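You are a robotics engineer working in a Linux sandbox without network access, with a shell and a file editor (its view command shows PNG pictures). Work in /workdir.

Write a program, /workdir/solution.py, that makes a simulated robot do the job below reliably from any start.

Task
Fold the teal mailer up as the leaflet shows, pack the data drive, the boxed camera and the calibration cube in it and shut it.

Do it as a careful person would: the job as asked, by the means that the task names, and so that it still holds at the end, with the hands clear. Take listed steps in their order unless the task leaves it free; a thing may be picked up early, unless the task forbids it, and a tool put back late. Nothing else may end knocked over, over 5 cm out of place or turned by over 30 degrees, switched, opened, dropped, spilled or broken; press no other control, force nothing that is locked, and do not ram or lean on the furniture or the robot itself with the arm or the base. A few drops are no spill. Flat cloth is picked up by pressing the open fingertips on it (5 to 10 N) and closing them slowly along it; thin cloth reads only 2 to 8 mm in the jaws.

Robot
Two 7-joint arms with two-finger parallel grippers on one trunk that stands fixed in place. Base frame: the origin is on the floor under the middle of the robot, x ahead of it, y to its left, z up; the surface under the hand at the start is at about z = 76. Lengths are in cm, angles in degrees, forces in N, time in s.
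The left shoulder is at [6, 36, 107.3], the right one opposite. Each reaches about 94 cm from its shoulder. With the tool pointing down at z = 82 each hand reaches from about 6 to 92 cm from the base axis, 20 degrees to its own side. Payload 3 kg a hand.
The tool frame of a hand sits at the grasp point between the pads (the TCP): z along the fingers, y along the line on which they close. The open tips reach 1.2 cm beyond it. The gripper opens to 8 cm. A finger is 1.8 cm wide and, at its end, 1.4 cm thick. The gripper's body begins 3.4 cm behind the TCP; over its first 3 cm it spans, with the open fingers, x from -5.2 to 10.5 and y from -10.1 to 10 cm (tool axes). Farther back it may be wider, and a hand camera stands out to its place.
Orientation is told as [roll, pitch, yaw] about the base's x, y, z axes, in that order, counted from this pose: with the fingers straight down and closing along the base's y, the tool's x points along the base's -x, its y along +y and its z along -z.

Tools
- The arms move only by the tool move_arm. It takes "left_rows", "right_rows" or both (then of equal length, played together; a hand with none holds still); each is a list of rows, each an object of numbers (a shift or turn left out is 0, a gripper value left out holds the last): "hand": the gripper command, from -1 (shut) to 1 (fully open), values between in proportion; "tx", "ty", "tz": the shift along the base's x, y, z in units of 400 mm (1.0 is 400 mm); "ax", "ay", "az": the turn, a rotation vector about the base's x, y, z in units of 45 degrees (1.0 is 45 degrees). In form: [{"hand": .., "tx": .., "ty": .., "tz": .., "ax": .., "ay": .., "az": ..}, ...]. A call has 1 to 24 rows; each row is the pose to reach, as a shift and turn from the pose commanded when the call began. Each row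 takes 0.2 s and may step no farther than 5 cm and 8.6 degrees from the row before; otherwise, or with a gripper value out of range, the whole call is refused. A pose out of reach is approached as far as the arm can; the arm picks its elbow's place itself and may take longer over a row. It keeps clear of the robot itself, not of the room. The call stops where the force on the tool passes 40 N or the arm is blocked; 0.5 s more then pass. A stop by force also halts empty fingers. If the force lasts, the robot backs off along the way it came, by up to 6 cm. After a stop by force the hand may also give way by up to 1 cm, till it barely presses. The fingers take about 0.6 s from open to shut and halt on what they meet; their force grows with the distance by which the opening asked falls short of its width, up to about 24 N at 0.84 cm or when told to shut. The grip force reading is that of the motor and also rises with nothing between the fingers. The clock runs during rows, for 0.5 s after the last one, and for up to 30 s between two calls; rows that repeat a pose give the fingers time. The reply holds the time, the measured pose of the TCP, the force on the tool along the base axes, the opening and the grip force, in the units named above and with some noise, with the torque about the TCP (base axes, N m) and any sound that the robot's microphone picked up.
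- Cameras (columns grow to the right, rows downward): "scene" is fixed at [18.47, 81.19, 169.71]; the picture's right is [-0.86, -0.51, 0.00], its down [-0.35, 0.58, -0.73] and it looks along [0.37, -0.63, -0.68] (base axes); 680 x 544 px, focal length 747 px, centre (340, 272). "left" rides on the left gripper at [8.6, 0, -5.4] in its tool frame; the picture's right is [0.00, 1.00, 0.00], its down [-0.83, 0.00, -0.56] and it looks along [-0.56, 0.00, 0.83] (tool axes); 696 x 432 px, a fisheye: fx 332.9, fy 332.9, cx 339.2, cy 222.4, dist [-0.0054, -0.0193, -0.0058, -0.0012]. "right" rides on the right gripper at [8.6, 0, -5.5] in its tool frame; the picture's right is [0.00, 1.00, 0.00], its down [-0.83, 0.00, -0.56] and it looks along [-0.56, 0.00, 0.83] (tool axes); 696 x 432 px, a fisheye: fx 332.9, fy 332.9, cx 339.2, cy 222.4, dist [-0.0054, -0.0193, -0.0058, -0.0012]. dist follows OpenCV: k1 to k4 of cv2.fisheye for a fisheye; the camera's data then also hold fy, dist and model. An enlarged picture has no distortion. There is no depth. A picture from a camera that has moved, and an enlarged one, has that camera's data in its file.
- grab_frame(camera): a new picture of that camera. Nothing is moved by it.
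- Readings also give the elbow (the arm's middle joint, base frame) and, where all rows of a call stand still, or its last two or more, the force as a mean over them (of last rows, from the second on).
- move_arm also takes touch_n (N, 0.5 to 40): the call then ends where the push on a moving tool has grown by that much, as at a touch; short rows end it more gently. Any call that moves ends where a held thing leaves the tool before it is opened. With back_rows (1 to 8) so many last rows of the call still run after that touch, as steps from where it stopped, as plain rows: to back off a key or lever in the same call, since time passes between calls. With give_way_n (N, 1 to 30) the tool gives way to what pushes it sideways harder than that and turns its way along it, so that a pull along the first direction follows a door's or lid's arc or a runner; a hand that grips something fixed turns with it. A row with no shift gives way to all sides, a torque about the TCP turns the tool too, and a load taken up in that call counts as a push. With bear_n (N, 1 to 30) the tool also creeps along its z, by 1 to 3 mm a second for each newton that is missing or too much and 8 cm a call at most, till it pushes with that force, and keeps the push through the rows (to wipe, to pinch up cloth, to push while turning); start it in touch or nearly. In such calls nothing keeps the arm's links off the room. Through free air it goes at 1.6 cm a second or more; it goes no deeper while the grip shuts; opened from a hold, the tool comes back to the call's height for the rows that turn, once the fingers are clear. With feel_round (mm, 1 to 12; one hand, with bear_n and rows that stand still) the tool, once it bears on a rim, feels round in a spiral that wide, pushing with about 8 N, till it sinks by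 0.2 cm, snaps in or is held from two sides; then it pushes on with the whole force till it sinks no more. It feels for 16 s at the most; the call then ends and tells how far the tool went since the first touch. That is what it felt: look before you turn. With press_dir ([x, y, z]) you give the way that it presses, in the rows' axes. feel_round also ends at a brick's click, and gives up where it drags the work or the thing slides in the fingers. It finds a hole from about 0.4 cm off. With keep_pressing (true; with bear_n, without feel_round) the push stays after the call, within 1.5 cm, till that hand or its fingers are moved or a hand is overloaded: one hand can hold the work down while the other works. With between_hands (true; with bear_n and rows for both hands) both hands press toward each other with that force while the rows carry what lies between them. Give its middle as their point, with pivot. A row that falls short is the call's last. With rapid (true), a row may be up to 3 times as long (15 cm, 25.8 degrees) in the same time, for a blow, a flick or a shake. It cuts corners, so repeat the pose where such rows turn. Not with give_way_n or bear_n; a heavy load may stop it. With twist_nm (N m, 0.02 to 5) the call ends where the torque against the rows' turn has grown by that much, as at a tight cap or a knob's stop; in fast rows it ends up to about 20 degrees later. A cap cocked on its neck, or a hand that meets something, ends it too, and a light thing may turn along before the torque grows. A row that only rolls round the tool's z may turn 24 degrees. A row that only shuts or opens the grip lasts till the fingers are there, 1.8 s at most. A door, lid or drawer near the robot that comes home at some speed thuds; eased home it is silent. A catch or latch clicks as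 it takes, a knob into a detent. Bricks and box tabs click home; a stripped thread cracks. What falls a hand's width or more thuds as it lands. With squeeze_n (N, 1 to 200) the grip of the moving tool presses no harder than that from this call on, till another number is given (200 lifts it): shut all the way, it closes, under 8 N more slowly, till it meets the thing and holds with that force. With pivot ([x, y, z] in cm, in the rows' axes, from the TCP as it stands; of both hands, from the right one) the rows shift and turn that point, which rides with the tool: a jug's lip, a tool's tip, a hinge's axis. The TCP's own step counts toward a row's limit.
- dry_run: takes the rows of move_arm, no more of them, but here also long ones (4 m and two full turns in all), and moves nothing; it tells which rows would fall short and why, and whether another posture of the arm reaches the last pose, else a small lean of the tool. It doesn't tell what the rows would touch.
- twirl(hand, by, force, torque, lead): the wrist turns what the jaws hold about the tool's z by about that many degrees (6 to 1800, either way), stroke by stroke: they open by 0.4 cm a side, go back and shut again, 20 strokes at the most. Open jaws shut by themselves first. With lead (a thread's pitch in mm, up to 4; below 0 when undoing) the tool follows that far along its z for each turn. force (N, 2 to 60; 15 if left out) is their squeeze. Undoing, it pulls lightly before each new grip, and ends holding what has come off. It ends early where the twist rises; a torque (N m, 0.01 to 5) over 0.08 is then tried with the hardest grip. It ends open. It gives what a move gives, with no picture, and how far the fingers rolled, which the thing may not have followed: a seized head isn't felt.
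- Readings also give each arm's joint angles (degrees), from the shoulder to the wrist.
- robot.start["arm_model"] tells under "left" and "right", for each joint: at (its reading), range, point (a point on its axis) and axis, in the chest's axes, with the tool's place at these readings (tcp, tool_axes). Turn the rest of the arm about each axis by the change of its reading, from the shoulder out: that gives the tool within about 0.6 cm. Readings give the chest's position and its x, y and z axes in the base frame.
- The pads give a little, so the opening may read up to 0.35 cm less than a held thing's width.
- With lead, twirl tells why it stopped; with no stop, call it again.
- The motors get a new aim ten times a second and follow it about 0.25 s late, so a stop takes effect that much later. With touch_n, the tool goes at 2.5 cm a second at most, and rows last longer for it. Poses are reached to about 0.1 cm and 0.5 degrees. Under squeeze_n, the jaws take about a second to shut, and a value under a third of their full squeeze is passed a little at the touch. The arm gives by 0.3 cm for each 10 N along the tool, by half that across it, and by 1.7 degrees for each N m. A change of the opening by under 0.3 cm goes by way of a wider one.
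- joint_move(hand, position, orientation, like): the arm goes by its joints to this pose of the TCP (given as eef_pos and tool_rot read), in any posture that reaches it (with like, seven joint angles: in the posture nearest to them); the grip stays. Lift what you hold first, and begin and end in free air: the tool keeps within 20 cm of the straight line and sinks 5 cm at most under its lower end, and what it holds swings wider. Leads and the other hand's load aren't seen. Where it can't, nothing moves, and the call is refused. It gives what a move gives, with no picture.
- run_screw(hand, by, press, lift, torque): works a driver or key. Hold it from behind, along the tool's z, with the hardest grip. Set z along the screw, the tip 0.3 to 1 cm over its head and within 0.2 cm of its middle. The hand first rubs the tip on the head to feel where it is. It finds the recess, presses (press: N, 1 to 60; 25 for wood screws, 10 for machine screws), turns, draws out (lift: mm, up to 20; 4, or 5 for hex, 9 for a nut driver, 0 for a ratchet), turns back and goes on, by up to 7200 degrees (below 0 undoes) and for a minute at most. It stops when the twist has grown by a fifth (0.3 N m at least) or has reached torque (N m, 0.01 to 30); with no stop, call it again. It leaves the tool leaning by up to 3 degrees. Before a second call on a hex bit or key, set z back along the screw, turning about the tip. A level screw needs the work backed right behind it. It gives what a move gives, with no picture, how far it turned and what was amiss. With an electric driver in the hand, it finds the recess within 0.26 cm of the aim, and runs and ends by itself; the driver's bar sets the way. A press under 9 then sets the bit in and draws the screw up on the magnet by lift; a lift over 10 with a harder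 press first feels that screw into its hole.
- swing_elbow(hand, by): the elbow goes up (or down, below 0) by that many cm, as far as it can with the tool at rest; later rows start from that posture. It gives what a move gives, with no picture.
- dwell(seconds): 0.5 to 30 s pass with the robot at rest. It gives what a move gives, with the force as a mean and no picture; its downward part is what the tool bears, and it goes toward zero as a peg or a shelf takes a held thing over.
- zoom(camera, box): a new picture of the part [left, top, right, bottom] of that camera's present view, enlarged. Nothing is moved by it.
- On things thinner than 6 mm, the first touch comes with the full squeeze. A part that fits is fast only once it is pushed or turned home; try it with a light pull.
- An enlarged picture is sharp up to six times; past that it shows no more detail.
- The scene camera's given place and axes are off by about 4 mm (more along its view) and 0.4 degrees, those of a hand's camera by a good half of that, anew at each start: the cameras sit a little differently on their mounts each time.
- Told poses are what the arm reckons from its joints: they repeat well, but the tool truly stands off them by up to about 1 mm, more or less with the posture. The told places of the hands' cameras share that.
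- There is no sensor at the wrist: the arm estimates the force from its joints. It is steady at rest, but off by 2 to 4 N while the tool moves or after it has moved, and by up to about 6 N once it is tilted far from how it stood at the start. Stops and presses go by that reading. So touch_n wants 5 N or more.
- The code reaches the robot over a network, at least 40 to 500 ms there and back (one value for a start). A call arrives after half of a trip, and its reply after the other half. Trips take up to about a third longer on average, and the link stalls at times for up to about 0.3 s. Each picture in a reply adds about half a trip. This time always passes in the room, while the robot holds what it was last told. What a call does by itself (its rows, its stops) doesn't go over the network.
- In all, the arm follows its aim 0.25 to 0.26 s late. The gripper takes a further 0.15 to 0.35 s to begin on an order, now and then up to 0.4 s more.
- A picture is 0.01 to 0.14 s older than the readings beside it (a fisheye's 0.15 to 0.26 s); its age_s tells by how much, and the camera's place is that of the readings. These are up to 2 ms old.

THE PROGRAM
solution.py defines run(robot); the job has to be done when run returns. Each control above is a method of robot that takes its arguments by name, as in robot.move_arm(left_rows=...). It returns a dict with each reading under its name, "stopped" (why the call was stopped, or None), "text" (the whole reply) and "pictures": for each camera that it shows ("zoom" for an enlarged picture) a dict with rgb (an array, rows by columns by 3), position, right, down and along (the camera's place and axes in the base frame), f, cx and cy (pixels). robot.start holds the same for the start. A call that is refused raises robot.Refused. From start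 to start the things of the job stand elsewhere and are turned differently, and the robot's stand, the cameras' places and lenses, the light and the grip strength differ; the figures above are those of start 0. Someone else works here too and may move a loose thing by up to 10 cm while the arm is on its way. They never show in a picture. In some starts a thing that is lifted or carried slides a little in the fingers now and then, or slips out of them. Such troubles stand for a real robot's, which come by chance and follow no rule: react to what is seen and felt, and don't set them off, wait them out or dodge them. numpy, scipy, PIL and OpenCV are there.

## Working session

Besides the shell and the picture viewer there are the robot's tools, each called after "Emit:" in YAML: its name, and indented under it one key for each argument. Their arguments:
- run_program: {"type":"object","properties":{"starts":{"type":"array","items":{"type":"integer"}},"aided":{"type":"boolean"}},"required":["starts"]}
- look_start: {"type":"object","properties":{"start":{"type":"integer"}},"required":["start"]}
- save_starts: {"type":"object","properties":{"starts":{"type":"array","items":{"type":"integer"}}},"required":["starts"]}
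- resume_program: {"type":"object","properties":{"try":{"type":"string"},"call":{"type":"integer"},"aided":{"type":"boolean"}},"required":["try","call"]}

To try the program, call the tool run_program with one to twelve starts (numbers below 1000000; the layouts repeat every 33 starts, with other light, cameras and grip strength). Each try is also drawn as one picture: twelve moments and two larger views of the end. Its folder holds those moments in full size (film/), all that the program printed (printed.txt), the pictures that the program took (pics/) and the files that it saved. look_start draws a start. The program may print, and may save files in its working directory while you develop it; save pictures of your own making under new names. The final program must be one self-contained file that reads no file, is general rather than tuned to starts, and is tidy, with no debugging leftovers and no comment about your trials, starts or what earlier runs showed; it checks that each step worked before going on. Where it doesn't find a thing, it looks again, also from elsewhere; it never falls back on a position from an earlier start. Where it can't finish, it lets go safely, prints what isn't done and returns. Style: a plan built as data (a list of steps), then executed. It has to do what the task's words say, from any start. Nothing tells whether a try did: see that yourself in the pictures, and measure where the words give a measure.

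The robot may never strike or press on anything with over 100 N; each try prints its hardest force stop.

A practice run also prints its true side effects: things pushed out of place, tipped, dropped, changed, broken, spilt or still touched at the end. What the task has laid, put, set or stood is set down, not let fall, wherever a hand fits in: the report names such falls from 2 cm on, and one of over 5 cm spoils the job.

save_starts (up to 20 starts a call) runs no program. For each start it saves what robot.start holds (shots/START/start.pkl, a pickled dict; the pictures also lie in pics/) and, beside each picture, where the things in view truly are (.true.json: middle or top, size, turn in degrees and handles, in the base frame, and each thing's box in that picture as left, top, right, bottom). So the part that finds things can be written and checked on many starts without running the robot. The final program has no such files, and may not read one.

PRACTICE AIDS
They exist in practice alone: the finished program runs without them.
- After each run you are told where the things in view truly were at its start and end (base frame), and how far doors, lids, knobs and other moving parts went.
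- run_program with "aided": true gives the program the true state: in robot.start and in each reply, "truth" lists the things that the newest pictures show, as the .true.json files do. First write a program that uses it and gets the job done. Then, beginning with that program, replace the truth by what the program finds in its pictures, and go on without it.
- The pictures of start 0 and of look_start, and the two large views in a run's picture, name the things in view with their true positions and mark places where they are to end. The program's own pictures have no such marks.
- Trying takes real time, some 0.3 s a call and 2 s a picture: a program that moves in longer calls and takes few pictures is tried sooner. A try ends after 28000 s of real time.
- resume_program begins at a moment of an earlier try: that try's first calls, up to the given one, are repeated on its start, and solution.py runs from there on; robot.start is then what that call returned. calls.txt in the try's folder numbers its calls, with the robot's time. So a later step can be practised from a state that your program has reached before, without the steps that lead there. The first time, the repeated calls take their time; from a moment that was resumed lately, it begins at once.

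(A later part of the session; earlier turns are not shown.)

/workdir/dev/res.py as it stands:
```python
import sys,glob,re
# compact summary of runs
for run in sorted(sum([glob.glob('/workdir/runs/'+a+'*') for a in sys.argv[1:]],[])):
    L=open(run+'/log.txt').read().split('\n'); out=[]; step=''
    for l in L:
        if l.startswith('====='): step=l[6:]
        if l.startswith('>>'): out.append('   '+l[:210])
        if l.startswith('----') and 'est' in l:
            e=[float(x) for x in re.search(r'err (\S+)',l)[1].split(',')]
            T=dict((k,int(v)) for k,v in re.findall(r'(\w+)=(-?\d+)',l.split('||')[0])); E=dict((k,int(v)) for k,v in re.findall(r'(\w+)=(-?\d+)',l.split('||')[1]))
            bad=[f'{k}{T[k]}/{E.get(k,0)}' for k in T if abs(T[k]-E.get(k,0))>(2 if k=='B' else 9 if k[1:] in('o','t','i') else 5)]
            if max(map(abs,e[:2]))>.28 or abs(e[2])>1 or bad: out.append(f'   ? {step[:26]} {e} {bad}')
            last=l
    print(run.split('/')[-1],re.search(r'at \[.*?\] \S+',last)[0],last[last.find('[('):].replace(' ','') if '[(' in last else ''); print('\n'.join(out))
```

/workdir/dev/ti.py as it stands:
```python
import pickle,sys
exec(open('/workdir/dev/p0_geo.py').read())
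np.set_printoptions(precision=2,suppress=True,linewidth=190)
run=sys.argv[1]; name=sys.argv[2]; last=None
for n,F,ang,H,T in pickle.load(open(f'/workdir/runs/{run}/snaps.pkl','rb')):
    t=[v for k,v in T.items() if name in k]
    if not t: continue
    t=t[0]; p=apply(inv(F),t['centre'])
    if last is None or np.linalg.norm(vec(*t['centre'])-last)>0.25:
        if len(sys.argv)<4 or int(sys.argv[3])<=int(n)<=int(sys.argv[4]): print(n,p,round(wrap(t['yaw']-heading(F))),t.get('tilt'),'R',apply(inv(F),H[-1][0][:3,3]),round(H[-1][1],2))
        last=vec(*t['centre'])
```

```bash
cd /workdir/dev; sed -i "s/(2 if k=='B' else 9 if k\[1:\] in('o','t','i') else 5)/(2 if k=='B' else 12 if k[1:] in('o','t','i','fe') else 5)/" res.py; python res.py 066 | cut -c1-170 | grep -v "is folded"
```

```text
066_start34 at [52.78 20.85] 0.6 [('rive',[-0.0,-5.0,0.3],0),('mera',[0.3,3.4,0.3],0),('cube',[-1.6,-0.6,0.3],0)]
   >> find the blank: right hand out of reach, approached as far as the arm can: row 1 (row 1: the arm would meet the other arm; short by 3.3 cm and 2.0 degrees)
   >> pack the data drive: stopped in row 9 (right hand): the held thing left the tool; the commanded pose is now the measured one
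066_start36 at [52.45 15.75] -0.9 [('rive',[0.3,-5.0,0.3],0),('mera',[0.4,3.3,0.3],0),('cube',[-1.0,-0.6,0.3],0)]
066_start39 at [51.95  9.65] 0.3 [('rive',[0.6,-5.1,0.3],1),('mera',[0.4,3.2,0.3],-179),('cube',[-0.8,-0.5,0.3],90)]
   >> stand the back wall up: stopped in row 14 (right hand): the force on the tool passed its limit at 40 N (the readings are from after the stop); the commanded pose is
   >> pack the boxed camera: the jaws did not close on the middle of the boxed camera
066_start42 at [59.95  8.7 ] 0.3 [('rive',[0.5,-4.8,0.3],0),('mera',[0.5,3.6,0.3],0),('cube',[-1.2,-0.3,0.3],0)]
   >> fold the left side wall over and lock it: stopped in row 1 (left hand): the held thing left the tool; the commanded pose is now the measured one
066_start45 at [55.5 17. ] -16.0 
   >> fold the left side wall over and lock it: the mailer has been moved
   >> fold the left side wall over and lock it: the mailer has been moved
   >> MEASURE FAILED
   >> fold the right side wall over and lock it: the mailer has been moved
   >> fold the right side wall over and lock it: the mailer has been moved
   >> fold the right side wall over and lock it: the mailer has been moved
   >> fold the right side wall over and lock it: the mailer has been moved
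   >> Not done: fold the right side wall over and lock it; set the box handy for packing; pack the data drive; pack the boxed camera; pack the calibration cube; fold the 
066_start48 at [49.6  7. ] -0.6 [('rive',[0.6,-5.0,0.3],1),('mera',[0.4,3.4,0.3],0),('cube',[-1.0,-0.5,0.3],91)]
   >> fold the left side wall over and lock it: stopped in row 1 (right hand): the force on the tool passed its limit at 40 N (the readings are from after the stop); the 
066_start49 at [53.65  8.72] -2.7 [('rive',[0.6,-4.9,0.3],0),('mera',[0.5,3.5,0.3],0),('cube',[-1.0,-0.5,0.3],90)]
   ? break the creases of the f [0.43, 0.1, 0.2] ['F52/46', 'B29/32']
   ? stand the front wall up [0.46, 0.17, -0.1] ['B28/33']
   ? stand the back wall up [0.12, 0.1, -0.1] ['B87/97', 'Lid8/-10']
   >> MEASURE FAILED
   >> MEASURE FAILED
   ? bring the back wall uprigh [0.13, 0.08, 0.0] ['B87/90']
066_start52 at [51.55  8.9 ] -0.3 [('rive',[0.4,-4.9,0.3],0),('mera',[0.3,3.4,0.3],0),('cube',[-0.9,-0.6,0.3],0)]
```

```bash
cd /workdir/runs; sed -n '/===== bring the back/,$p' 066_start45/log.txt | sed 's/ q6:[0-9]*//g; s/| [A-Z][a-zA-Z]*[=?].*| d/| d/' | cut -c1-150 | grep -v "let_go" | grep -n "" | sed -n '1,34p'; sed -n '/===== bring the back/,$p' 066_start45/log.txt | grep -- "^----" | cut -c1-330
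```

```text
1:===== bring the back wall upright
2:#146 349s right_back_wall L[1.5 1.1 28.3] F[0 1 -4] g8.01 R[ 0 -18.3  1.6] F[-3 -2 21] g7.96 | d0.05,0.03,0.3
3:#147 351s look L[3 11.5 37.8] F[1 -2 -4] g8.01 R[ 0 -18.3  1.6] F[-3 -2 20] g7.96 | d0.05,0.03,0.3
4:---- True at [55.56 24.14] -0.5 err -0.04,-0.09,-0.3 true F=81 B=89 Lid=16 Lfe?161 Lbe?92 Rfe=94 Rbe=90 || est F=82 B=89 Lid=16 Lfe=95 Lbe=93 Rfe=93 R
5:===== fold the left side wall over and lock it
6:#149 353s unhold R[-0 -18.3  2.7] F[-1 -0 0] g7.96 | d0.02,-0.01,0.2
7:#150 354s unhold R[-0.1 -18.3  8.7] F[-2 0 -0] g7.96 | d0.02,-0.01,0.2
8:#151 356s unhold R[-2 -27.2 23.3] F[-1 -0 -0] g7.96 | d0.02,-0.02,0.2
9:#152 358s unhold R[ 2.9 -11.4 37.9] F[0 -1 0] g7.96 | d0.03,0.01,0.4
10:#155 364s side_wall L[-2 27.2 23.2] F[1 -0 -2] g8.01 R[-5.8 -6.6 13.5] F[-0 -0 -0] g3.94 | d0.05,2.23,2.1
11:#156 365s side_wall R[-5.8 -6.6 13.5] F[-0 -0 0] g3.94 | d0.05,2.23,2.1
12:>> fold the left side wall over and lock it: the mailer has been moved
13:#164 374s look L[3 11.5 37.9] F[-0 -1 -3] g8.01 R[ 3 -11.5 37.8] F[-1 0 -0] g7.96 | d0.05,2.23,2.1
14:#167 380s side_wall L[-1.9 27.2 23.3] F[1 -2 -4] g8.01 R[-5.8 -6.7 13.4] F[-0 -1 0] g3.94 | d0.05,2.05,2.3
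15:#168 381s side_wall R[-5.8 -6.7 13.4] F[-1 -1 0] g3.94 | d0.05,2.05,2.3
16:>> fold the left side wall over and lock it: the mailer has been moved
17:#176 391s look L[2.9 11.6 37.8] F[1 -2 -3] g8.01 R[ 3 -11.5 37.9] F[-1 -1 -1] g7.96 | d0.03,2.09,2.5
18:#179 396s fetch R[-2 -27.2 23.3] F[-0 0 -0] g7.96 | d0.05,0.00,0.2
19:#180 400s fetch L[-7.7 4.6 13.2] F[-1 -1 -3] g4.00 | d0.31,-0.93,-1.4
20:#181 401s fetch L[-7.7 4.6 13.2] F[-2 -1 -4] g4.00 | d0.31,-0.93,-1.4
21:#183 402s fetch L[-6.4 3.1 4.4] F[1 1 -1] g4.00 | d0.31,-0.93,-1.4
22:#184 403s fetch L[-6.4 3.1 4.4] F[-0 -2 1] g0.27 | d-0.19,-0.80,-0.3
23:#185 404s fetch L[-5.8 3.1 4.4] F[0 -0 -3] g0.27 | d-0.11,-0.80,0.0
24:#186 405s drag L[-5.8 3  4.7] F[1 -1 -3] g0.27 | d-0.15,-0.79,-0.1 tilt1
25:#187 407s drag L[-5.8 3.1 4.7] F[2 1 -3] g0.27 R[-2 -27.2 23.3] F[-0 1 0] g7.96 | d-0.20,-0.80,0.0 tilt1
26:#188 408s drag L[-5.8 3.1 4.5] F[1 0 -3] g0.27 | d-0.14,-0.76,-0.2
27:#189 409s drag L[-5.8 3.1 4.4] F[1 0 -4] g3.98 | d-0.14,-0.76,-0.2
28:#190 410s drag L[-5.8 3.1 6.4] F[-0 -1 -4] g3.98 | d-0.14,-0.76,-0.2
29:#191 411s drag L[-5.8 3.1 12.4] F[1 -0 -2] g3.98 | d-0.14,-0.76,-0.2
30:#192 413s drag L[-2 27.2 23.2] F[0 -0 -2] g3.98 | d-0.20,-0.78,0.0
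31:#193 415s look L[3 11.5 37.9] F[1 -2 -5] g7.97 R[ 3 -11.4 37.9] F[-0 -1 -1] g7.96 | d-0.16,-0.74,-0.4
32:>> MEASURE FAILED
33:#197 429s look L[3 11.5 37.9] F[0 -1 -2] g7.97 R[ 3 -11.4 38 ] F[-0 -1 -0] g7.96 | d-0.16,-0.14,-1.4
34:#200 446s side_wall L[-2 27.1 23.2] F[0 -1 -2] g7.97 R[-5.7 -6.6 13.5] F[0 -1 0] g3.94 | d0.05,-0.06,0.1
---- True at [55.56 24.14] -0.5 err -0.04,-0.09,-0.3 true F=81 B=89 Lid=16 Lfe?161 Lbe?92 Rfe=94 Rbe=90 || est F=82 B=89 Lid=16 Lfe=95 Lbe=93 Rfe=93 Rbe=89 []
---- True at [54.9 23.2] -1.0 err 0.01,0.14,0.0 true F?88 B?86 Lid=12 Lfe=90 Lbe=90 Lo=90 Lt=84 Li=95 Rfe=94 Rbe=90 Ro?6 || est F=89 B=86 Lid=12 Lfe=90 Lbe=90 Lo=90 Lt=86 Li=94 Rfe=93 Rbe=89 Ro=7 []
---- False at [55.5 17. ] -16.0 err -0.00,0.10,0.1 true F?88 B?86 Lid=13 Lfe=90 Lbe=90 Lo=90 Lt=84 Li=95 Rfe=94 Rbe=90 Ro?5 || est F=89 B=86 Lid=13 Lfe=90 Lbe=90 Lo=91 Lt=86 Li=94 Rfe=93 Rbe=89 Ro=7 []
```

```bash
cd /workdir/dev; cat lab.py | head -50; cat tm.py
```

```text
import pickle, json, time, sys
for f in ('p0_geo.py','p1_arm.py','p2_see.py','p3_eyes.py'): exec(open('/workdir/dev/'+f).read())
np.set_printoptions(precision=2,suppress=True,linewidth=170)
NOBALLS=(np.array([[0,0,900.]]),np.array([1.]))
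def draw(view,outs,scale=2,crop=True):
    im=cv2.resize(view.picture['rgb'],None,fx=scale,fy=scale,interpolation=cv2.INTER_CUBIC)[:,:,::-1].copy(); allp=[]
    for o,parts in outs:
        P=o.place(parts)[o.keep]; c,r=view.project(P); ok=o.support(); allp.append(np.c_[c,r])
        for x,y,g,f in zip(c,r,ok,o.found): cv2.circle(im,(int(x*scale),int(y*scale)),1,(0,255,0) if g else (0,0,255) if not f else (0,255,255),-1)
    if crop and len(np.vstack(allp)):
        a=np.vstack(allp); lo=np.maximum(0,(a.min(0)-25)*scale).astype(int); hi=((a.max(0)+25)*scale).astype(int); im=im[lo[1]:hi[1],lo[0]:hi[0]]
    return im
def sheet(ims,cols,w,path='/tmp/m.png'):
    ims=[cv2.resize(i,None,fx=min(w/i.shape[1],w/i.shape[0]),fy=min(w/i.shape[1],w/i.shape[0]),interpolation=cv2.INTER_AREA) for i in ims]; rows=[]
    for k in range(0,len(ims),cols):
        h=max(i.shape[0] for i in ims[k:k+cols]); R=np.zeros((h,w*cols,3),np.uint8)
        for j,i in enumerate(ims[k:k+cols]): R[:i.shape[0],j*w:j*w+min(w,i.shape[1])]=i[:,:w]
        rows.append(R)
    cv2.imwrite(path,np.vstack(rows))
import glob,os
def load(run,lazy=False):
    run=run if '/' in run else sorted(glob.glob('/workdir/runs/'+run+'*'))[0]
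    D=pickle.load(open(run+'/data.pkl','rb')); P=[p for p in sorted(glob.glob(run+'/pics/*.png')) if not os.path.basename(p).startswith('000')]
    assert len(P)==len(D),(len(P),len(D))
    final={r['side']:r['mount'] for r in D if r['side']}
    for r,p in zip(D,P): r['path']=p; r['final']=final.get(r['side'])
    return D
def view_of(r):
    v=View({**r['camera'],'rgb':cv2.imread(r['path'])[:,:,::-1].copy()},r['balls'],r['side'])
    if r['side']: v.pose=Eyes.mounted(v,r['final'])
    return v
def mapim(M,frames=(),pts=None):
    im=np.dstack([np.clip(M.room*25,0,255),np.clip(M.inward*60,0,120),(M.room==0)*200]).astype(np.uint8); im=cv2.resize(im,None,fx=2,fy=2)
    for F,col in frames:
        for _,_,_,o in PANELS.values():
            c=(apply(F,[(*p,0) for p in o])[:,:2]-M.CORNER)/M.CELL*2; cv2.polylines(im,[c[:,::-1].astype(np.int32)],True,col,1)
    return im[::-1,::-1].copy()
exec(open('/workdir/dev/lab.py').read())
from multiprocessing import Pool
SH={k:(k[0].upper() if isinstance(k,str) else 'LR'[k[1]<0]+''.join(w[0] for w in k[0].split())) for k in CREASES}; SH['lid']='Lid'
def groups(D):
    G=[]
    for i,r in enumerate(D):
        if r['by'][1]!='look': continue
        if G and G[-1][-1]==i-1 and D[i-1]['n']==r['n']-1: G[-1].append(i)
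        else: G.append([i])
    return G
def true_ang(D,i):
    a={**dict.fromkeys(CREASES,0.),**D[i]['ang']}
    for k in a:
        if 'ear' in k[0] and a[k]>110:
            a[k]=next((r['ang'][k] for r in D[i:] if r['ang'].get(k,999)<110),91)
    return a
def one(job):
    run,g,mode=job; D=load(run); r=D[g[-1]]; V=[view_of(D[i]) for i in g]; E=Eyes(None,None); F,B=r['belief']; T=true_ang(D,g[-1]); cre=r.get('creases',())
    prev=[x for x in groups(D) if x[-1]<g[0]]; P=true_ang(D,prev[-1][-1]) if prev else dict.fromkeys(CREASES,0.)
    B={k:(P[k] if B[k]>110 else B[k]) for k in B}
    if r['by'][0]=='carry_out' and 'break the' in r['step'] and run[:3]=='061' and run[-1]!='1': return False,'rocked'
    rng=np.random.default_rng(g[0])
    if 'side wall' in r['step'] and r['by'][0]=='carry_out': s=1 if 'left' in r['step'] else -1; cre=[('outer',s)]
    if mode=='stale':
        for k in cre: B=bent_to(B,k,P[k])
    if mode=='moved': F=shift(*rng.uniform(-7,7,2),0)@F@rz(rng.uniform(-20,20))
    t=time.time(); F2,B2=E.measure(V,F,B,cre) or (F@shift(99,0,0),B); d=inv(r['frame'])@F2
    e=' '.join(f"{SH[k]}{T[k]:.0f}{B2[k]-T[k]:+.1f}" for k in CREASES if k in cre or k in('front','back','lid') or abs(B2[k]-T[k])>8)
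    bad=max(abs(d[0,3]),abs(d[1,3]))>.33 or abs(heading(d))>.9 or any(abs(B2[k]-T[k])>(5 if k not in('back','lid') else 2.2) for k in set(cre)|{'front','back','lid'})
    return bad,f"{run[-7:]} {g} {r['step'][:22]:22} d{d[0,3]:.2f},{d[1,3]:.2f},{heading(d):.1f} {e} sup{E.support(V,F2,B2):.2f} {time.time()-t:.1f}s"+(' <<<' if bad else '')
if __name__=='__main__':
    mode,show=sys.argv[1:3]; J=[(run,g,mode) for run in sys.argv[3:] for g in groups(load(run))]
    with Pool(2) as p: R=p.map(one,J,1)
    for bad,s in R:
        if bad or show=='all': print(s)
    print(sum(b for b,_ in R),'of',len(R))
```

```bash
cd /workdir/runs; for r in 066_start45 066_start49 066_start39; do echo $r; sed -n '/===== stand the back/,/===== fold the right back/p' $r/log.txt | sed 's/ q6:[0-9]*//g; s/ g[0-9.]*//g' | cut -c1-215; done; for r in 06[456]_*; do echo -n "$r:$(grep -- '^----' $r/log.txt | sed -n 4p | sed 's/||.*//' | grep -o 'B=[0-9]*\|Lid.[-0-9]*' | tr '\n' ' ')"; done
```

```text
066_start45
===== stand the back wall up
#81 162s back_wall L[23.1 3.2 10.8] F[3 -0 -2] R[ 0 -18.3  1.6] F[-0 1 20] | F=85 B=16 Lfe?-4 Rfe=-4 | d0.01,0.03,0.1
#82 168s back_wall L[0.2 -0.7 21.2] F[2 0 -2] R[-0 -18.3  1.6] F[-3 -1 20] | F=85 B=69 Lid=34 T=3 Lfe?-4 Rfe=-4 | d-0.22,-0.01,0.8 tilt3
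#83 173s back_wall L[-0.8 -0.8 7.2] F[1 1 5] R[-0 -18.3  1.6] F[-2 0 19] | F=85 B=139 Lid=16 Lfe?-4 Rfe=-4 Rbe=-5 | d-0.18,0.00,0.6
#84 175s back_wall L[-0.9 -0.8 5.5] F[6 -0 16] R[-0 -18.3  1.6] F[-1 -1 19] | F=85 B=143 Lid=18 Lfe?-4 Rfe=-4 Rbe=-13 | d-0.18,0.00,0.6
#85 184s back_wall dwell R[-0 -18.3  1.6] F[-1 -0 19] | F=84 B=146 Lid=13 Lfe?-4 Rfe=-4 Rbe=-22 | d-0.18,0.00,0.6
#86 189s back_wall L[-10.2 -0.7 18.1] F[2 -0 -2] R[-0 -18.3  1.6] F[-3 -3 21] | F=84 B=115 Lid=19 Lfe?-4 Rfe=-4 Rbe=-10 | d-0.58,0.04,1.7
#87 193s back_wall L[6.4 0.1 27.8] F[0 -1 -3] R[-0 -18.3  1.6] F[-0 -1 18] | F=84 B=84 Lid=15 Lfe?-4 Rfe=-4 Rbe=-10 | d-0.58,0.04,1.7
#88 194s look L[3.1 11.6 37.9] F[1 -2 -2] R[-0 -18.3  1.6] F[-2 -1 20] | F=84 B=84 Lid=15 Lfe?-4 Rfe=-4 Rbe=-10 | d-0.58,0.04,1.7
---- True at [55.24 24.16] -0.2 err -0.07,-0.08,-0.4 true F=84 B=84 Lid=15 Lfe?-4 Rfe=-4 Rbe=-10 || est F=85 B=84 Lid=16 Lbe=-14 Rbe=-14 Ro=-6 []
===== fold the right back ear in
066_start49
===== stand the back wall up
#67 146s back_wall L[22.1 3.2 14.3] F[-1 -0 1] R[-0.3 -18.5  1.6] F[2 0 21] | F=87 B=28 Lfe?-10 Rfe=-10 | d-0.46,-0.17,0.1
#68 152s back_wall L[-2.6 -0.8 20.9] F[1 1 -1] R[-0.4 -18.5  1.6] F[2 1 18] | F=87 B=88 Lid=18 T=3 Lfe?-10 Rfe=-10 | d-0.51,-0.18,0.2 tilt1
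#69 157s back_wall L[-0.2 -0.8 6.3] F[1 2 6] R[-0.4 -18.5  1.6] F[2 1 19] | F=87 B=138 Lid=8 Lfe?-10 Rfe=-10 Rbe=-5 | d-0.55,-0.17,0.4
#70 159s back_wall L[-1 -0.8 5.4] F[5 0 16] R[-0.4 -18.5  1.6] F[2 1 19] | F=87 B=143 Lid=18 Lfe?-10 Rfe=-10 Rbe=-12 | d-0.55,-0.17,0.4
#71 168s back_wall dwell R[-0.4 -18.5  1.6] F[2 1 19] | F=86 B=145 Lid=13 Lfe?-10 Rfe=-10 Rbe=-21 | d-0.55,-0.17,0.4
#72 173s back_wall L[-10.2 -0.8 18.2] F[-0 1 -1] R[-0.4 -18.5  1.6] F[1 2 19] | F=86 B=121 Lid=10 Lfe?-10 Rfe=-10 Rbe=-9 | d-0.86,-0.13,1.2
#73 177s back_wall L[6.4 0.1 27.9] F[1 1 -1] R[-0.4 -18.5  1.6] F[1 2 21] | F=86 B=87 Lid=8 Lfe?-10 Rfe=-10 Rbe=-9 | d-0.86,-0.13,1.2
#74 179s look L[3.1 11.6 37.9] F[1 -0 -1] R[-0.4 -18.5  1.6] F[0 3 20] | F=86 B=87 Lid=8 Lfe?-10 Rfe=-10 Rbe=-9 | d-0.84,-0.16,1.1
---- True at [53.37  9.14] -1.1 err 0.12,0.10,-0.1 true F=86 B=87 Lid=8 Lfe?-10 Rfe=-10 Rbe=-9 || est F=85 B=97 Lid=-10 Lbe=-14 Rbe=-14 []
===== fold the right back ear in
066_start39
===== stand the back wall up
#67 146s back_wall L[22  3.3 14.2] F[-2 -1 -1] R[-0.4 -18.6  1.6] F[-1 2 20] | F?86 B=29 Lfe?-7 Rfe=-7 | d-0.05,0.01,0.1
#68 153s back_wall L[-2.8 -0.8 20.8] F[-0 -1 0] R[-0.4 -18.6  1.6] F[-1 3 19] | F=86 B=98 Lid=8 Lfe?-7 Rfe=-7 Ro=2 | d-0.11,-0.01,0.1 tilt3
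#69 156s back_wall L[-10.8 -0.8 14.6] F[-0 -1 -0] R[-0.3 -18.7  1.6] F[1 0 -1] | F=86 B?98 Lid=8 Lfe=-7 Rfe=-7 | d-0.98,0.09,2.4 STOP stopped in row 14 (right hand): the force on the tool passed its limit at 40 N (t
>> stand the back wall up: stopped in row 14 (right hand): the force on the tool passed its limit at 40 N (the readings are from after the stop); the commanded pose is now the measured one
#70 157s let_go L[-10.8 -0.8 14.6] F[-2 -1 -0] | F=86 B?98 Lid=8 Lfe=-7 Rfe=-7 | d-1.06,0.12,2.4
#71 158s let_go L[-6.6 0.1 20 ] F[-1 -1 -3] | F=85 B=113 Lid=4 Lfe?-7 Rfe=-7 | d-2.13,0.15,5.1
#72 159s let_go L[-6.6 0.2 30 ] F[-2 -0 -2] | F=85 B=69 Lfe?-7 Rfe=-7 | d-3.62,-0.12,8.7
#73 160s let_go R[-0.3 -18.6  1.6] F[0 0 -1] | F=85 B=69 Lfe?-7 Rfe=-7 | d-3.62,-0.12,8.7
#74 162s let_go R[-0.4 -19.5  8.5] F[-0 0 -3] | F=85 B=69 Lfe?-7 Rfe=-7 | d-3.62,-0.12,8.7
#75 163s let_go R[-0.4 -19.6 30 ] F[-0 -0 -3] | F=85 B=69 Lfe=-7 Rfe=-7 | d-3.61,-0.12,8.8
#76 165s look L[2.9 11.5 37.8] F[-1 0 -1] R[ 3 -11.5 37.8] F[-1 0 -2] | F?85 B=69 Lfe=-7 Rfe=-7 | d-3.62,-0.11,8.7
#79 169s fetch R[-2 -27.2 23.1] F[-0 1 -1] | F=85 B?69 Lfe?-7 Rfe=-7 | d-0.08,-0.01,0.4
#80 173s fetch L[-7.3 4.5 13.2] F[-0 0 -0] | F=85 B=69 Lfe=-7 Rfe=-7 | d-0.05,0.00,0.3
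#81 174s fetch L[-7.2 4.5 13.2] F[-1 -0 -0] | F=85 B=69 Lfe=-7 Rfe=-7 | d-0.05,0.00,0.3
#83 175s fetch L[-6.3 3  4.4] F[-0 0 1] | F=85 B=69 Lfe=-7 Rfe=-7 | d-0.07,-0.00,0.2
#84 176s fetch L[-6.2 3  4.4] F[-0 0 1] | F=84 B=68 Lfe=-7 Rfe=-7 | d-0.15,-0.01,0.0
#85 178s fetch L[-5.8 3  4.4] F[-1 0 -1] | F=90 B=66 Lfe=-7 Rfe=-7 | d-0.14,-0.10,-0.3
#86 178s drag L[-5.8 3  4.7] F[-1 0 -1] | F=88 B=66 Lfe=-7 Rfe=-7 | d-0.17,-0.06,-0.3 tilt2
#87 180s drag L[-5.8 3  4.7] F[-1 -0 -0] R[-2 -27.2 23.1] F[-0 0 -1] | F=89 B=65 Lfe=-7 Rfe=-7 | d-0.20,-0.10,0.0 tilt1
#88 180s drag L[-5.8 3  4.4] F[-1 -0 0] | F=90 B=65 Lfe=-7 Rfe=-7 | d-0.22,-0.07,-0.1
#89 182s drag L[-5.8 3  4.4] F[-1 -1 -0] | F=86 B=65 Lfe=-7 Rfe=-7 | d-0.14,-0.02,0.2
#90 183s drag L[-5.9 3  6.4] F[-1 -1 -2] | F=86 B=65 Lfe=-7 Rfe=-7 | d-0.14,-0.02,0.2
#91 184s drag L[-5.8 3 12.4] F[-0 -0 -1] | F=86 B=65 Lfe=-7 Rfe=-7 | d-0.13,-0.03,0.1
#92 186s drag L[-2 27.2 23.2] F[-1 -1 -1] | F?86 B?65 Lfe=-7 Rfe=-7 | d-0.15,0.00,0.2
#93 188s look L[3 11.5 37.8] F[-1 0 -0] R[ 3 -11.5 37.8] F[-0 1 -1] | F=86 B=65 Lfe=-7 Rfe=-7 | d-0.14,-0.01,-0.1
#96 192s press R[-0.1 -20.4 14.3] F[-2 1 -0] | F=86 B=65 Lfe?-7 Rfe=-7 | d-0.03,0.02,0.2
#97 193s press R[-0.1 -20.4 14.4] F[-1 -0 -0] | F=86 B=65 Lfe?-7 Rfe=-7 | d-0.03,0.02,0.2
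#99 194s press R[-0 -18.3  2.3] F[-1 -1 -0] | F=86 B=65 Lfe?-7 Rfe=-7 | d-0.03,0.02,0.2
#100 196s press R[ 0 -18.4  1.6] F[-1 -0 -1] | F=86 B=65 Lfe?-7 Rfe=-7 | d-0.03,0.02,0.2 STOP stopped in row 5 (right hand): the force on the tool changed by as much as was asked; the commanded pose now l
#101 197s press R[ 0 -18.4  1.6] F[-4 -3 19] | F=86 B=65 Lfe?-7 Rfe=-7 | d-0.03,0.02,0.2
#102 200s back_wall L[13.5 1.6 24.9] F[-0 0 0] R[ 0 -18.4  1.6] F[-5 -4 20] | F=86 B=65 Lfe?-7 Rfe=-7 | d-0.03,0.02,0.2
#103 206s back_wall L[-11.8 -0.8 16.9] F[0 -1 -1] R[ 0 -18.4  1.6] F[-4 -2 20] | F=86 B=134 Lid=6 Lfe?-7 Rfe=-7 | d-0.03,0.06,0.2
#104 210s back_wall L[-0.9 -0.8 5.7] F[6 2 18] R[ 0.1 -18.4  1.6] F[0 -2 18] | F=86 B=146 Lid=12 Lfe?-7 Rfe=-7 Rbe=-19 | d0.37,-0.04,-0.9
#105 219s back_wall dwell R[ 0.1 -18.4  1.6] F[-1 -3 21] | F=84 B=148 Lid=9 Lfe?-7 Rfe=-7 Rbe=-28 | d0.35,-0.01,-0.8
#106 224s back_wall L[-10.3 -0.7 18.3] F[0 -0 -1] R[ 0 -18.3  1.6] F[-2 -1 20] | F=84 B=127 Lid=4 Lfe?-7 Rfe=-7 Rbe=-13 | d-0.14,0.09,0.5
#107 229s back_wall L[6.3 0 27.8] F[-1 -1 -1] R[ 0 -18.3  1.6] F[-3 -1 21] | F=84 B=88 Lfe?-7 Rfe=-7 Rbe=-13 | d-0.13,0.09,0.6
#108 230s look L[3 11.4 38 ] F[-1 -1 0] R[ 0 -18.3  1.6] F[-3 -1 21] | F=84 B=88 Lfe?-7 Rfe=-7 Rbe=-13 | d-0.13,0.09,0.6
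---- True at [51.76 10.04] 0.6 err -0.01,0.01,-0.4 true F=84 B=88 Lfe?-7 Rfe=-7 Rbe=-13 || est F=84 B=88 Lid=2 Lbe=-14 Rbe=-14 []
===== fold the right back ear in
064_start10:B=87 064_start2:B=88 064_start3:B=82 Lid=12 064_start4:B=88 064_start5:B=88 064_start7:B=88 064_start8:B=88 064_start9:B=87 Lid=3 065_start0:B=87 065_start11:B=88 065_start13:B=88 065_start14:B=88 Lid=2 065_start16:B=87 065_start17:B=88 065_start18:B=87 065_start19:B=88 065_start3:B=88 066_start34:B=88 066_start36:B=88 066_start39:B=88 066_start42:B=87 066_start45:B=84 Lid=15 066_start48:B=88 066_start49:B=87 Lid=8 066_start52:B=88 
```

```bash
cd /workdir/runs; for r in 06[2456]_*; do echo "$r $(grep 'tip_base dwell' $r/log.txt | grep -o 'B=[0-9]*\|Lid.[-0-9]*' | tr '\n' ' ') | $(sed -n '/===== stand the back/,/===== fold the right back/p' $r/log.txt | grep back_wall | head -4 | while read l; do echo -n "$(echo $l | grep -o 'L\[[^]]*\]\| B.[0-9]*\|Lid.[-0-9]*' | tr '\n' ' '); "; done)"; done | sed 's/  */ /g; s/start//' | cut -c1-170; sed -n '/===== break/,/===== stand the front/p' 066_start45/log.txt | sed 's/ q6:[0-9]*//g; s/ g[0-9.]*//g' | cut -c1-135 | grep "tip_base\|drag" | sed -n '3,18p'
```

```text
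062_1 B=65 | L[22 -0.8 14.3] B=29 ; L[-2.7 -0.7 20.8] B?29 Lid=8 ; L[-0.2 -0.8 6.4] B=141 Lid=4 ; L[-1 -0.8 5.5] B=146 Lid=13 ; 
062_12 B=64 | L[22.1 -0.8 14.2] B=29 ; L[-2.6 -0.9 20.8] B=96 Lid=8 ; L[-0.2 -0.9 6.3] B=141 Lid=4 ; L[-1 -0.9 5.5] B=145 Lid=13 ; 
062_17 B=65 | L[22.1 -0.9 14.1] B=29 ; L[-2.7 -0.8 20.8] B=96 Lid=8 ; L[-0.2 -0.8 6.4] B=141 Lid=5 ; L[-1 -0.9 5.5] B=145 Lid=14 ; 
062_3 | 
062_6 B=64 | L[22 -1 14.4] B=29 ; L[-2.7 -0.9 20.8] B=96 Lid=8 ; L[-0.2 -0.9 6.3] B=140 Lid=6 ; L[-1.1 -0.9 5.4] B=145 Lid=15 ; 
062_9 B=62 | L[2 11.5 37.8] B=28 ; L[20.8 -0 23 ] B=28 ; L[20.9 -0.1 22.9] B=28 ; 
064_10 B=64 | L[22 3.1 14.7] B=28 ; L[-3.6 -0.9 20.6] B=99 Lid=8 ; L[-0.3 -0.9 6.3] B=141 Lid=7 ; L[-1 -0.9 5.6] B=145 Lid=14 ; 
064_2 B=60 | L[22.3 3.2 13.6] B=27 ; L[-2.5 -0.8 20.9] B=96 Lid=9 ; L[-0.1 -0.8 6.4] B=140 Lid=5 ; L[-0.9 -0.8 5.5] B=145 Lid=14 ; 
064_3 B=64 | L[22.2 3.1 14.3] B?29 ; L[-2.7 -0.9 20.8] B?29 Lid=25 ; L[-0.2 -0.9 6.4] B=138 Lid=12 ; L[-1 -0.9 5.5] B=143 Lid=17 ; 
064_4 B=64 | L[22.1 3.2 14 ] B=29 ; L[-2.7 -0.8 20.9] B?29 Lid=8 ; L[-0.2 -0.8 6.4] B=141 Lid=4 ; L[-1 -0.8 5.5] B=146 Lid=13 ; 
064_5 B=65 | L[22.1 3.1 14.2] B=29 ; L[-2.6 -0.8 20.9] B=97 Lid=8 ; L[-0.2 -0.8 6.4] B=140 Lid=5 ; L[-1.1 -0.8 5.5] B=145 Lid=14 ; 
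064_7 B=65 | L[22.1 3.2 14.2] B=29 ; L[-2.6 -0.8 20.9] B?29 Lid=8 ; L[-0.1 -0.8 6.5] B=140 Lid=5 ; L[-1 -0.8 5.5] B=145 Lid=14 ; 
064_8 B=64 | L[22.1 3.1 14 ] B?28 ; L[-2.7 -0.9 20.8] B?28 Lid=8 ; L[-0.2 -0.9 6.4] B=140 Lid=5 ; L[-1.1 -0.9 5.5] B=145 Lid=14 ; 
064_9 B=66 | L[1.7 11.5 37.9] B=29 ; L[22.1 3.1 14.2] B=29 ; L[-2.6 -0.9 20.8] B=96 Lid=8 ; L[-0.2 -0.8 6.3] B=140 Lid=6 ; 
065_0 B=65 | L[22.2 3.1 14.1] B=29 ; L[-2.6 -0.9 20.9] B=96 Lid=8 ; L[-0.2 -0.9 6.3] B=140 Lid=6 ; L[-1.1 -0.9 5.5] B=144 Lid=15 ; 
065_11 B=64 | L[22.2 3.1 13.9] B=28 ; L[-2.5 -0.9 20.8] B=96 Lid=8 ; L[-0.2 -0.9 6.3] B=140 Lid=5 ; L[-1 -0.9 5.5] B=145 Lid=14 ; 
065_13 B=64 | L[22.2 3.1 14 ] B=28 ; L[-2.5 -0.9 20.9] B=96 Lid=8 ; L[-0.1 -0.9 6.6] B=142 Lid=4 ; L[-0.9 -0.9 5.7] B=146 Lid=12 ; 
065_14 B=65 | L[22.1 3.1 14.2] B=29 ; L[-2.7 -0.8 20.8] B?29 Lid=8 ; L[-0.2 -0.8 6.3] B=140 Lid=6 ; L[-1.1 -0.8 5.4] B=145 Lid=15 ; 
065_16 B=65 | L[22.2 3.2 14 ] B=28 ; L[-2.6 -0.8 20.8] B=96 Lid=8 ; L[-0.2 -0.8 6.3] B=140 Lid=5 ; L[-1 -0.9 5.4] B=144 Lid=15 ; 
065_17 B=65 | L[22 3.1 14.2] B=29 ; L[-2.7 -0.8 20.9] B=97 Lid=8 ; L[-0.2 -0.8 6.4] B=141 Lid=5 ; L[-1.1 -0.9 5.5] B=145 Lid=14 ; 
065_18 B=65 | L[21.9 3.1 14.8] B?30 ; L[-3.7 -0.8 20.6] B?30 Lid=8 ; L[-0.4 -0.8 6.2] B=141 Lid=8 ; L[-1.1 -0.9 5.5] B=145 Lid=14 ; 
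065_19 B=66 | L[22.1 3.1 14.5] B=30 ; L[-2.7 -0.8 20.9] B=97 Lid=8 ; L[-0.2 -0.9 6.5] B=140 Lid=5 ; L[-1 -0.9 5.5] B=145 Lid=14 ; 
065_3 B=66 | L[22 3.1 14.3] B=29 ; L[-2.7 -0.8 20.7] B?29 Lid=8 ; L[-0.3 -0.9 6.4] B=141 Lid=4 ; L[-1.1 -0.9 5.5] B=146 Lid=13 ; 
066_34 B=65 | L[22.1 3.1 14.2] B=29 ; L[-2.7 -0.8 20.9] B?29 Lid=8 ; L[-0.2 -0.8 6.5] B=141 Lid=4 ; L[-1.1 -0.9 5.6] B=146 Lid=13 ; 
066_36 B=68 | L[21.8 3.2 14.8] B=31 ; L[-3.7 -0.9 20.5] B?31 Lid=8 ; L[-0.3 -0.8 6.2] B=141 Lid=7 ; L[-1 -0.8 5.4] B=145 Lid=14 ; 
066_39 B=65 | L[22 3.3 14.2] B=29 ; L[-2.8 -0.8 20.8] B=98 Lid=8 ; L[-10.8 -0.8 14.6] B?98 Lid=8 ; L[13.5 1.6 24.9] B=65 ; 
066_42 B=64 | L[2.2 11.5 37.9] B=28 ; L[22.2 3.2 14.1] B=28 ; L[-2.6 -0.8 20.8] B=97 Lid=8 ; L[-0.1 -0.8 6.3] B=140 Lid=5 ; 
066_45 B=64 | L[23.1 3.2 10.8] B=16 ; L[0.2 -0.7 21.2] B=69 Lid=34 ; L[-0.8 -0.8 7.2] B=139 Lid=16 ; L[-0.9 -0.8 5.5] B=143 Lid=18 ; 
066_48 B=64 | L[22.2 3.2 13.9] B?29 ; L[-2.6 -0.8 20.8] B?29 Lid=8 ; L[-0.1 -0.8 6.4] B=141 Lid=4 ; L[-1 -0.8 5.5] B=145 Lid=14 ; 
066_49 B=64 | L[22.1 3.2 14.3] B=28 ; L[-2.6 -0.8 20.9] B=88 Lid=18 ; L[-0.2 -0.8 6.3] B=138 Lid=8 ; L[-1 -0.8 5.4] B=143 Lid=18 ; 
066_52 B=66 | L[22 3.2 14.5] B=30 ; L[-2.8 -0.8 20.8] B=97 Lid=8 ; L[-0.2 -0.8 6.4] B=141 Lid=4 ; L[-1 -0.8 5.6] B=145 Lid=13 ; 
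#33 58s tip_base L[14.4 4.9 1.7] F[-3 -2 23] R[-3.7 -3.2 16.5] F[-3 -0 4] | F=7 B=58 | d2.88,-0.01,0.1 tilt58
#34 59s tip_base L[14.4 4.9 1.7] F[-3 -1 23] R[-4.6 -3.3 17.2] F[0 -0 -0] | B=18 | d0.48,-0.04,0.1 tilt18
#35 62s tip_base L[14.4 4.9 1.7] F[-5 -2 23] R[-7.1 -2.5 4.3] F[-0 1 0] | B=16 | d0.38,-0.04,0.1 tilt17
#36 68s tip_base L[14.4 4.9 1.7] F[-5 -3 24] R[0.7 -2.4 15.7] F[-0 1 -0] | F=4 B=64 | d3.39,0.06,0.1 tilt64
#37 70s tip_base L[14.4 4.9 1.7] F[-4 -3 24] R[-0.9 -2.5 14.9] F[-1 1 2] | B=65 | d3.49,0.05,0.1 tilt65
#38 70s tip_base L[14.4 4.9 1.7] F[-4 -2 24] R[-1 -2.5 14.9] F[-1 0 2] | B=65 | d3.49,0.05,0.1 tilt65
#39 79s tip_base dwell L[14.4 4.9 1.7] F[-4 -2 24] | B=64 | d3.49,0.05,0.1 tilt65
#40 81s tip_base L[14.5 4.9 1.7] F[-3 -2 24] R[-3.5 -2.4 13 ] F[1 -2 3] | F=26 B=46 | d1.89,0.06,0.1 tilt46
#41 82s tip_base L[14.2 4.8 2.1] F[2 -1 -3] | F=26 B=46 | d1.89,0.06,0.1 tilt46
#42 83s tip_base L[14.1 4.8 3.1] F[-1 -2 -2] | F=26 B=45 | d1.89,0.06,0.1 tilt46
#43 86s tip_base L[-2.1 27.3 23.2] F[0 -1 -0] | F=27 B=45 | d1.89,0.06,0.1 tilt45
#44 90s tip_base R[-5.6 -2.4 5.1] F[-1 -2 4] | F=89 B=3 | d0.14,0.07,0.1
#45 90s drag R[-5.6 -2.4 5.2] F[-1 -1 2] | F=88 B=4 | d0.08,0.08,0.1 tilt1
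#46 95s drag L[-2 27.2 23.2] F[0 1 -3] R[-5.7 -2.4 5.3] F[0 -1 1] | F=88 B=13 | d0.10,0.00,0.0 tilt1
#47 95s drag R[-5.7 -2.4 5.1] F[-1 0 2] | F=89 B=13 | d0.05,0.02,-0.2
#55 105s drag L[0 18.4 1.6] F[-6 -2 20] R[-5.8 -2.5 5.1] F[-1 -1 -0] | F=51 B=16 | d0.08,0.00,0.0
```

```bash
cd /workdir/runs/066_start45; ls pics | head -24 | grep png | tr '\n' ' '; python - <<'EOF'
import cv2,glob,numpy as np
P=sorted(glob.glob('pics/*.png'))
a=[p for p in P if 'left' in p][2]; b=[p for p in P if 'scene' in p][0]
A=cv2.imread(a); B=cv2.resize(cv2.imread(b),(540,432))
cv2.imwrite('/tmp/m.png',np.hstack([A,B]))
EOF
```

```text
000_left.png 000_right.png 000_scene.png 001_left.png 002_right.png 003_scene.png 007_left.png 012_right.png 016_left.png 017_right.png 022_left.png 064_left.png 
```

View /tmp/m.png

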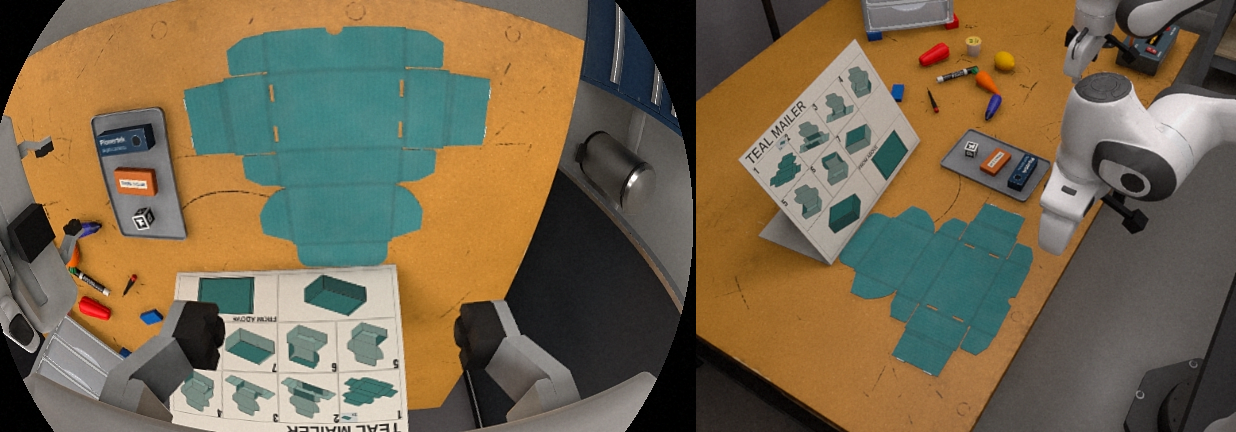

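```bash
cd /workdir/runs; f() { sed 's/ q6:[0-9]*//g; s/| [A-Z][a-zA-Z]*[=?].*\(Lo[=?].*\)| d/| \1 d/; s/; the commanded.*//; s/Rfe.*d/d/' | cut -c1-190; }; grep -B7 -A3 "^>> fold the left side" 066_start48/log.txt | f; echo; grep -B6 -A2 "^>> fold the left side" 066_start42/log.txt | f; echo; grep -B5 "^>> pack the boxed" 066_start39/log.txt | sed 's/| [A-Z][a-zA-Z]*[=?].*| d/| d/' | cut -c1-150; echo; grep -B3 "^>> find the blank" 066_start34/log.txt | cut -c1-200;  grep -B3 "^>> pack the data" 066_start34/log.txt | sed 's/| [A-Z][a-zA-Z]*[=?].*| d/| d/' | cut -c1-150; cd ../dev; python ti.py 066_start34 drive | head -6
```

```text
#146 372s side_wall L[0.1 23.5 9.2] F[0 2 1] g5.24 | F=89 B=84 Lfe?95 Lbe?93 d-0.00,-0.69,0.4 tilt20
#147 376s side_wall L[0.1 20.2 9 ] F[-0 3 1] g5.22 R[-5.8 -6.7 4.6] F[-0 -1 2] g0.25 | Lo=44 Lt=10 Li=10 d-0.02,-0.18,-0.3
#148 378s side_wall L[0 13.4 11.5] F[-1 1 1] g5.22 cl8.4 | Lo=85 Lt=6 Li=6 d-0.02,-0.14,-0.2
#149 382s side_wall L[-0.1 7.3 7.4] F[2 2 2] g5.22 cl3.0 | Lo=91 Lt=82 Li=10 d-0.03,-0.14,-0.2
#150 387s side_wall L[-0.1 9  3.9] F[0 -1 -2] g0.99 cl4.3 | Lo=90 Lt=69 Li=109 d-0.01,0.01,0.4 tilt1
#151 388s latch L[-0.1 8.9 3.9] F[0 -0 -2] g0.99 cl4.3 | Lo=90 Lt=69 Li=109 d-0.01,0.01,0.4 tilt1
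#152 389s latch L[-0.1 9  3.9] F[0 -1 -1] g0.90 cl4.3 | Lo=90 Lt=71 Li=109 dings are from after the
>> fold the left side wall over and lock it: stopped in row 1 (right hand): the force on the tool passed its limit at 40 N (the readings are from after the stop)
#153 391s let_go L[-0.1 9  3.9] F[0 0 0] g2.39 cl4.3 | Lo=90 Lt=70 Li=109 d-0.11,0.01,0.4 tilt1
#154 393s let_go L[-0.7 9 10.9] F[-0 1 1] g2.39 cl4.0 | Lo=90 Lt=70 Li=109 d-0.11,-0.09,0.4 tilt1
#155 394s let_go L[-0.7 9 30 ] F[1 -1 1] g2.39 cl8.5 | Lo?90 Lt?70 Li?109 d-0.11,0.01,0.4 tilt1

#161 422s side_wall L[0.1 13.5 11.4] F[-0 1 -0] g5.18 cl8.4 | Lo=84 Lt=7 Li=6 d0.03,-0.22,-0.0
#162 425s side_wall L[-0  7.3 7.3] F[-1 1 2] g5.18 cl3.1 | Lo=90 Lt=83 Li=10 d0.07,-0.17,-0.4
#163 431s side_wall L[-0  8.9 3.8] F[-1 -1 -2] g1.01 cl4.2 | Lo=90 Lt=69 Li=110 d0.02,-0.02,-0.0 tilt1
#164 432s latch L[-0.1 9  3.9] F[-2 -0 -1] g1.84 cl4.3 | Lo=90 Lt=70 Li=109 d thing left the tool
#165 433s latch L[-0.1 8.9 4 ] F[-1 -2 -0] g0.94 cl4.1 | Lo=90 Lt=70 Li=110 d-0.03,-0.02,0.2
#166 434s latch L[-0.1 8.9 4 ] F[-1 -0 1] g0.90 cl4.1 | Lo=90 Lt=69 Li=111 d thing left the tool
>> fold the left side wall over and lock it: stopped in row 1 (left hand): the held thing left the tool
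#167 436s let_go L[-0.1 8.9 4 ] F[-1 -0 1] g2.41 cl4.1 | Lo=89 Lt=69 Li=98 d-0.03,-0.07,0.3
#168 438s let_go L[-0.7 8.9 11 ] F[-0 0 -0] g2.41 cl3.9 | Lo=51 Lt=51 Li=63 d0.02,-0.02,-0.0 tilt1

   find boxed camera 11 0.89 [ 0.04  0.1  -0.02] 0.1
#263 560s pick R[-6.9 -38.8  6 ] F[-1 -2 0] g5.15 q6:16 | d-0.05,0.07,0.2
#264 562s pick R[-6.9 -38.8  2.8] F[-1 0 2] g5.15 q6:11 | d-0.05,0.07,0.2 inhand[-0.83 0.09 1.07] t0
#265 564s pick R[-6.9 -38.8  2.8] F[-1 -0 1] g3.56 q6:11 | d-0.05,0.07,0.2 inhand[-0.9 -0.03 1.08] t0
   gripped False 0.36 [-0.27  0.4   0.  ]
>> pack the boxed camera: the jaws did not close on the middle of the boxed camera

#12 11s survey R[13.6 1.9 25.8] F[0 1 0] g8.00 q6:64 cl4.3 q[-2 -7  4 123  0 64  2][41 24 18 95 -15 64 96] | | d6.01,-3.55,112.3 right hand out of reach, approached as far as the arm can: row 1 (row 1
#13 11s survey R[13.6 1.9 25.8] F[0 1 0] g8.00 q6:64 cl4.3 q[-2 -7  4 123  0 64  2][41 24 18 95 -15 64 96] | | d6.01,-3.55,112.3 right hand out of reach, approached as far as the arm can: row 1 (row 1
#14 12s survey R[13.6 1.9 25.8] F[0 1 0] g8.00 q6:64 cl4.3 q[-2 -7  4 123  0 64  2][41 24 18 95 -15 64 96] | | d6.01,-3.55,112.3 right hand out of reach, approached as far as the arm can: row 1 (row 1
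>> find the blank: right hand out of reach, approached as far as the arm can: row 1 (row 1: the arm would meet the other arm; short by 3.3 cm and 2.0 degrees)
   gripped True 0.95 [-0.03  0.19  0.  ]
#260 506s pack R[ 6.5 -31.4  5.8] F[-0 -1 -1] g4.47 q6:59 | d0.20,0.06,-0.1 inhand[-0.7  0.01 0.91] t0
#261 508s pack R[-3.6 -24.5  5.8] F[-0 1 0] g0.00 q6:57 | d0.14,0.05,0.0 STOP stopped in row 9 (right hand): the held thing left the tool; the command
>> pack the data drive: stopped in row 9 (right hand): the held thing left the tool; the commanded pose is now the measured one
4 [ 31.06 -25.66   1.3 ] 21 0 R [ 2.11 -9.09 25.67] 8.0
258 [  6.98 -31.54   1.3 ] -10 0 R [  6.25 -31.42   2.16] 4.47
260 [  7.1 -31.6   4.9] -10 0 R [  6.41 -31.49   5.81] 4.47
261 [  1.28 -31.59   1.9 ] -6 8 R [ -3.76 -24.54   5.8 ] 0.0
281 [  1.18 -31.41   5.6 ] -6 9 R [  0.86 -31.39   5.78] 4.49
282 [ -3.5 -17.1   5.5] 0 8 R [ -3.83 -17.07   5.75] 4.49
```

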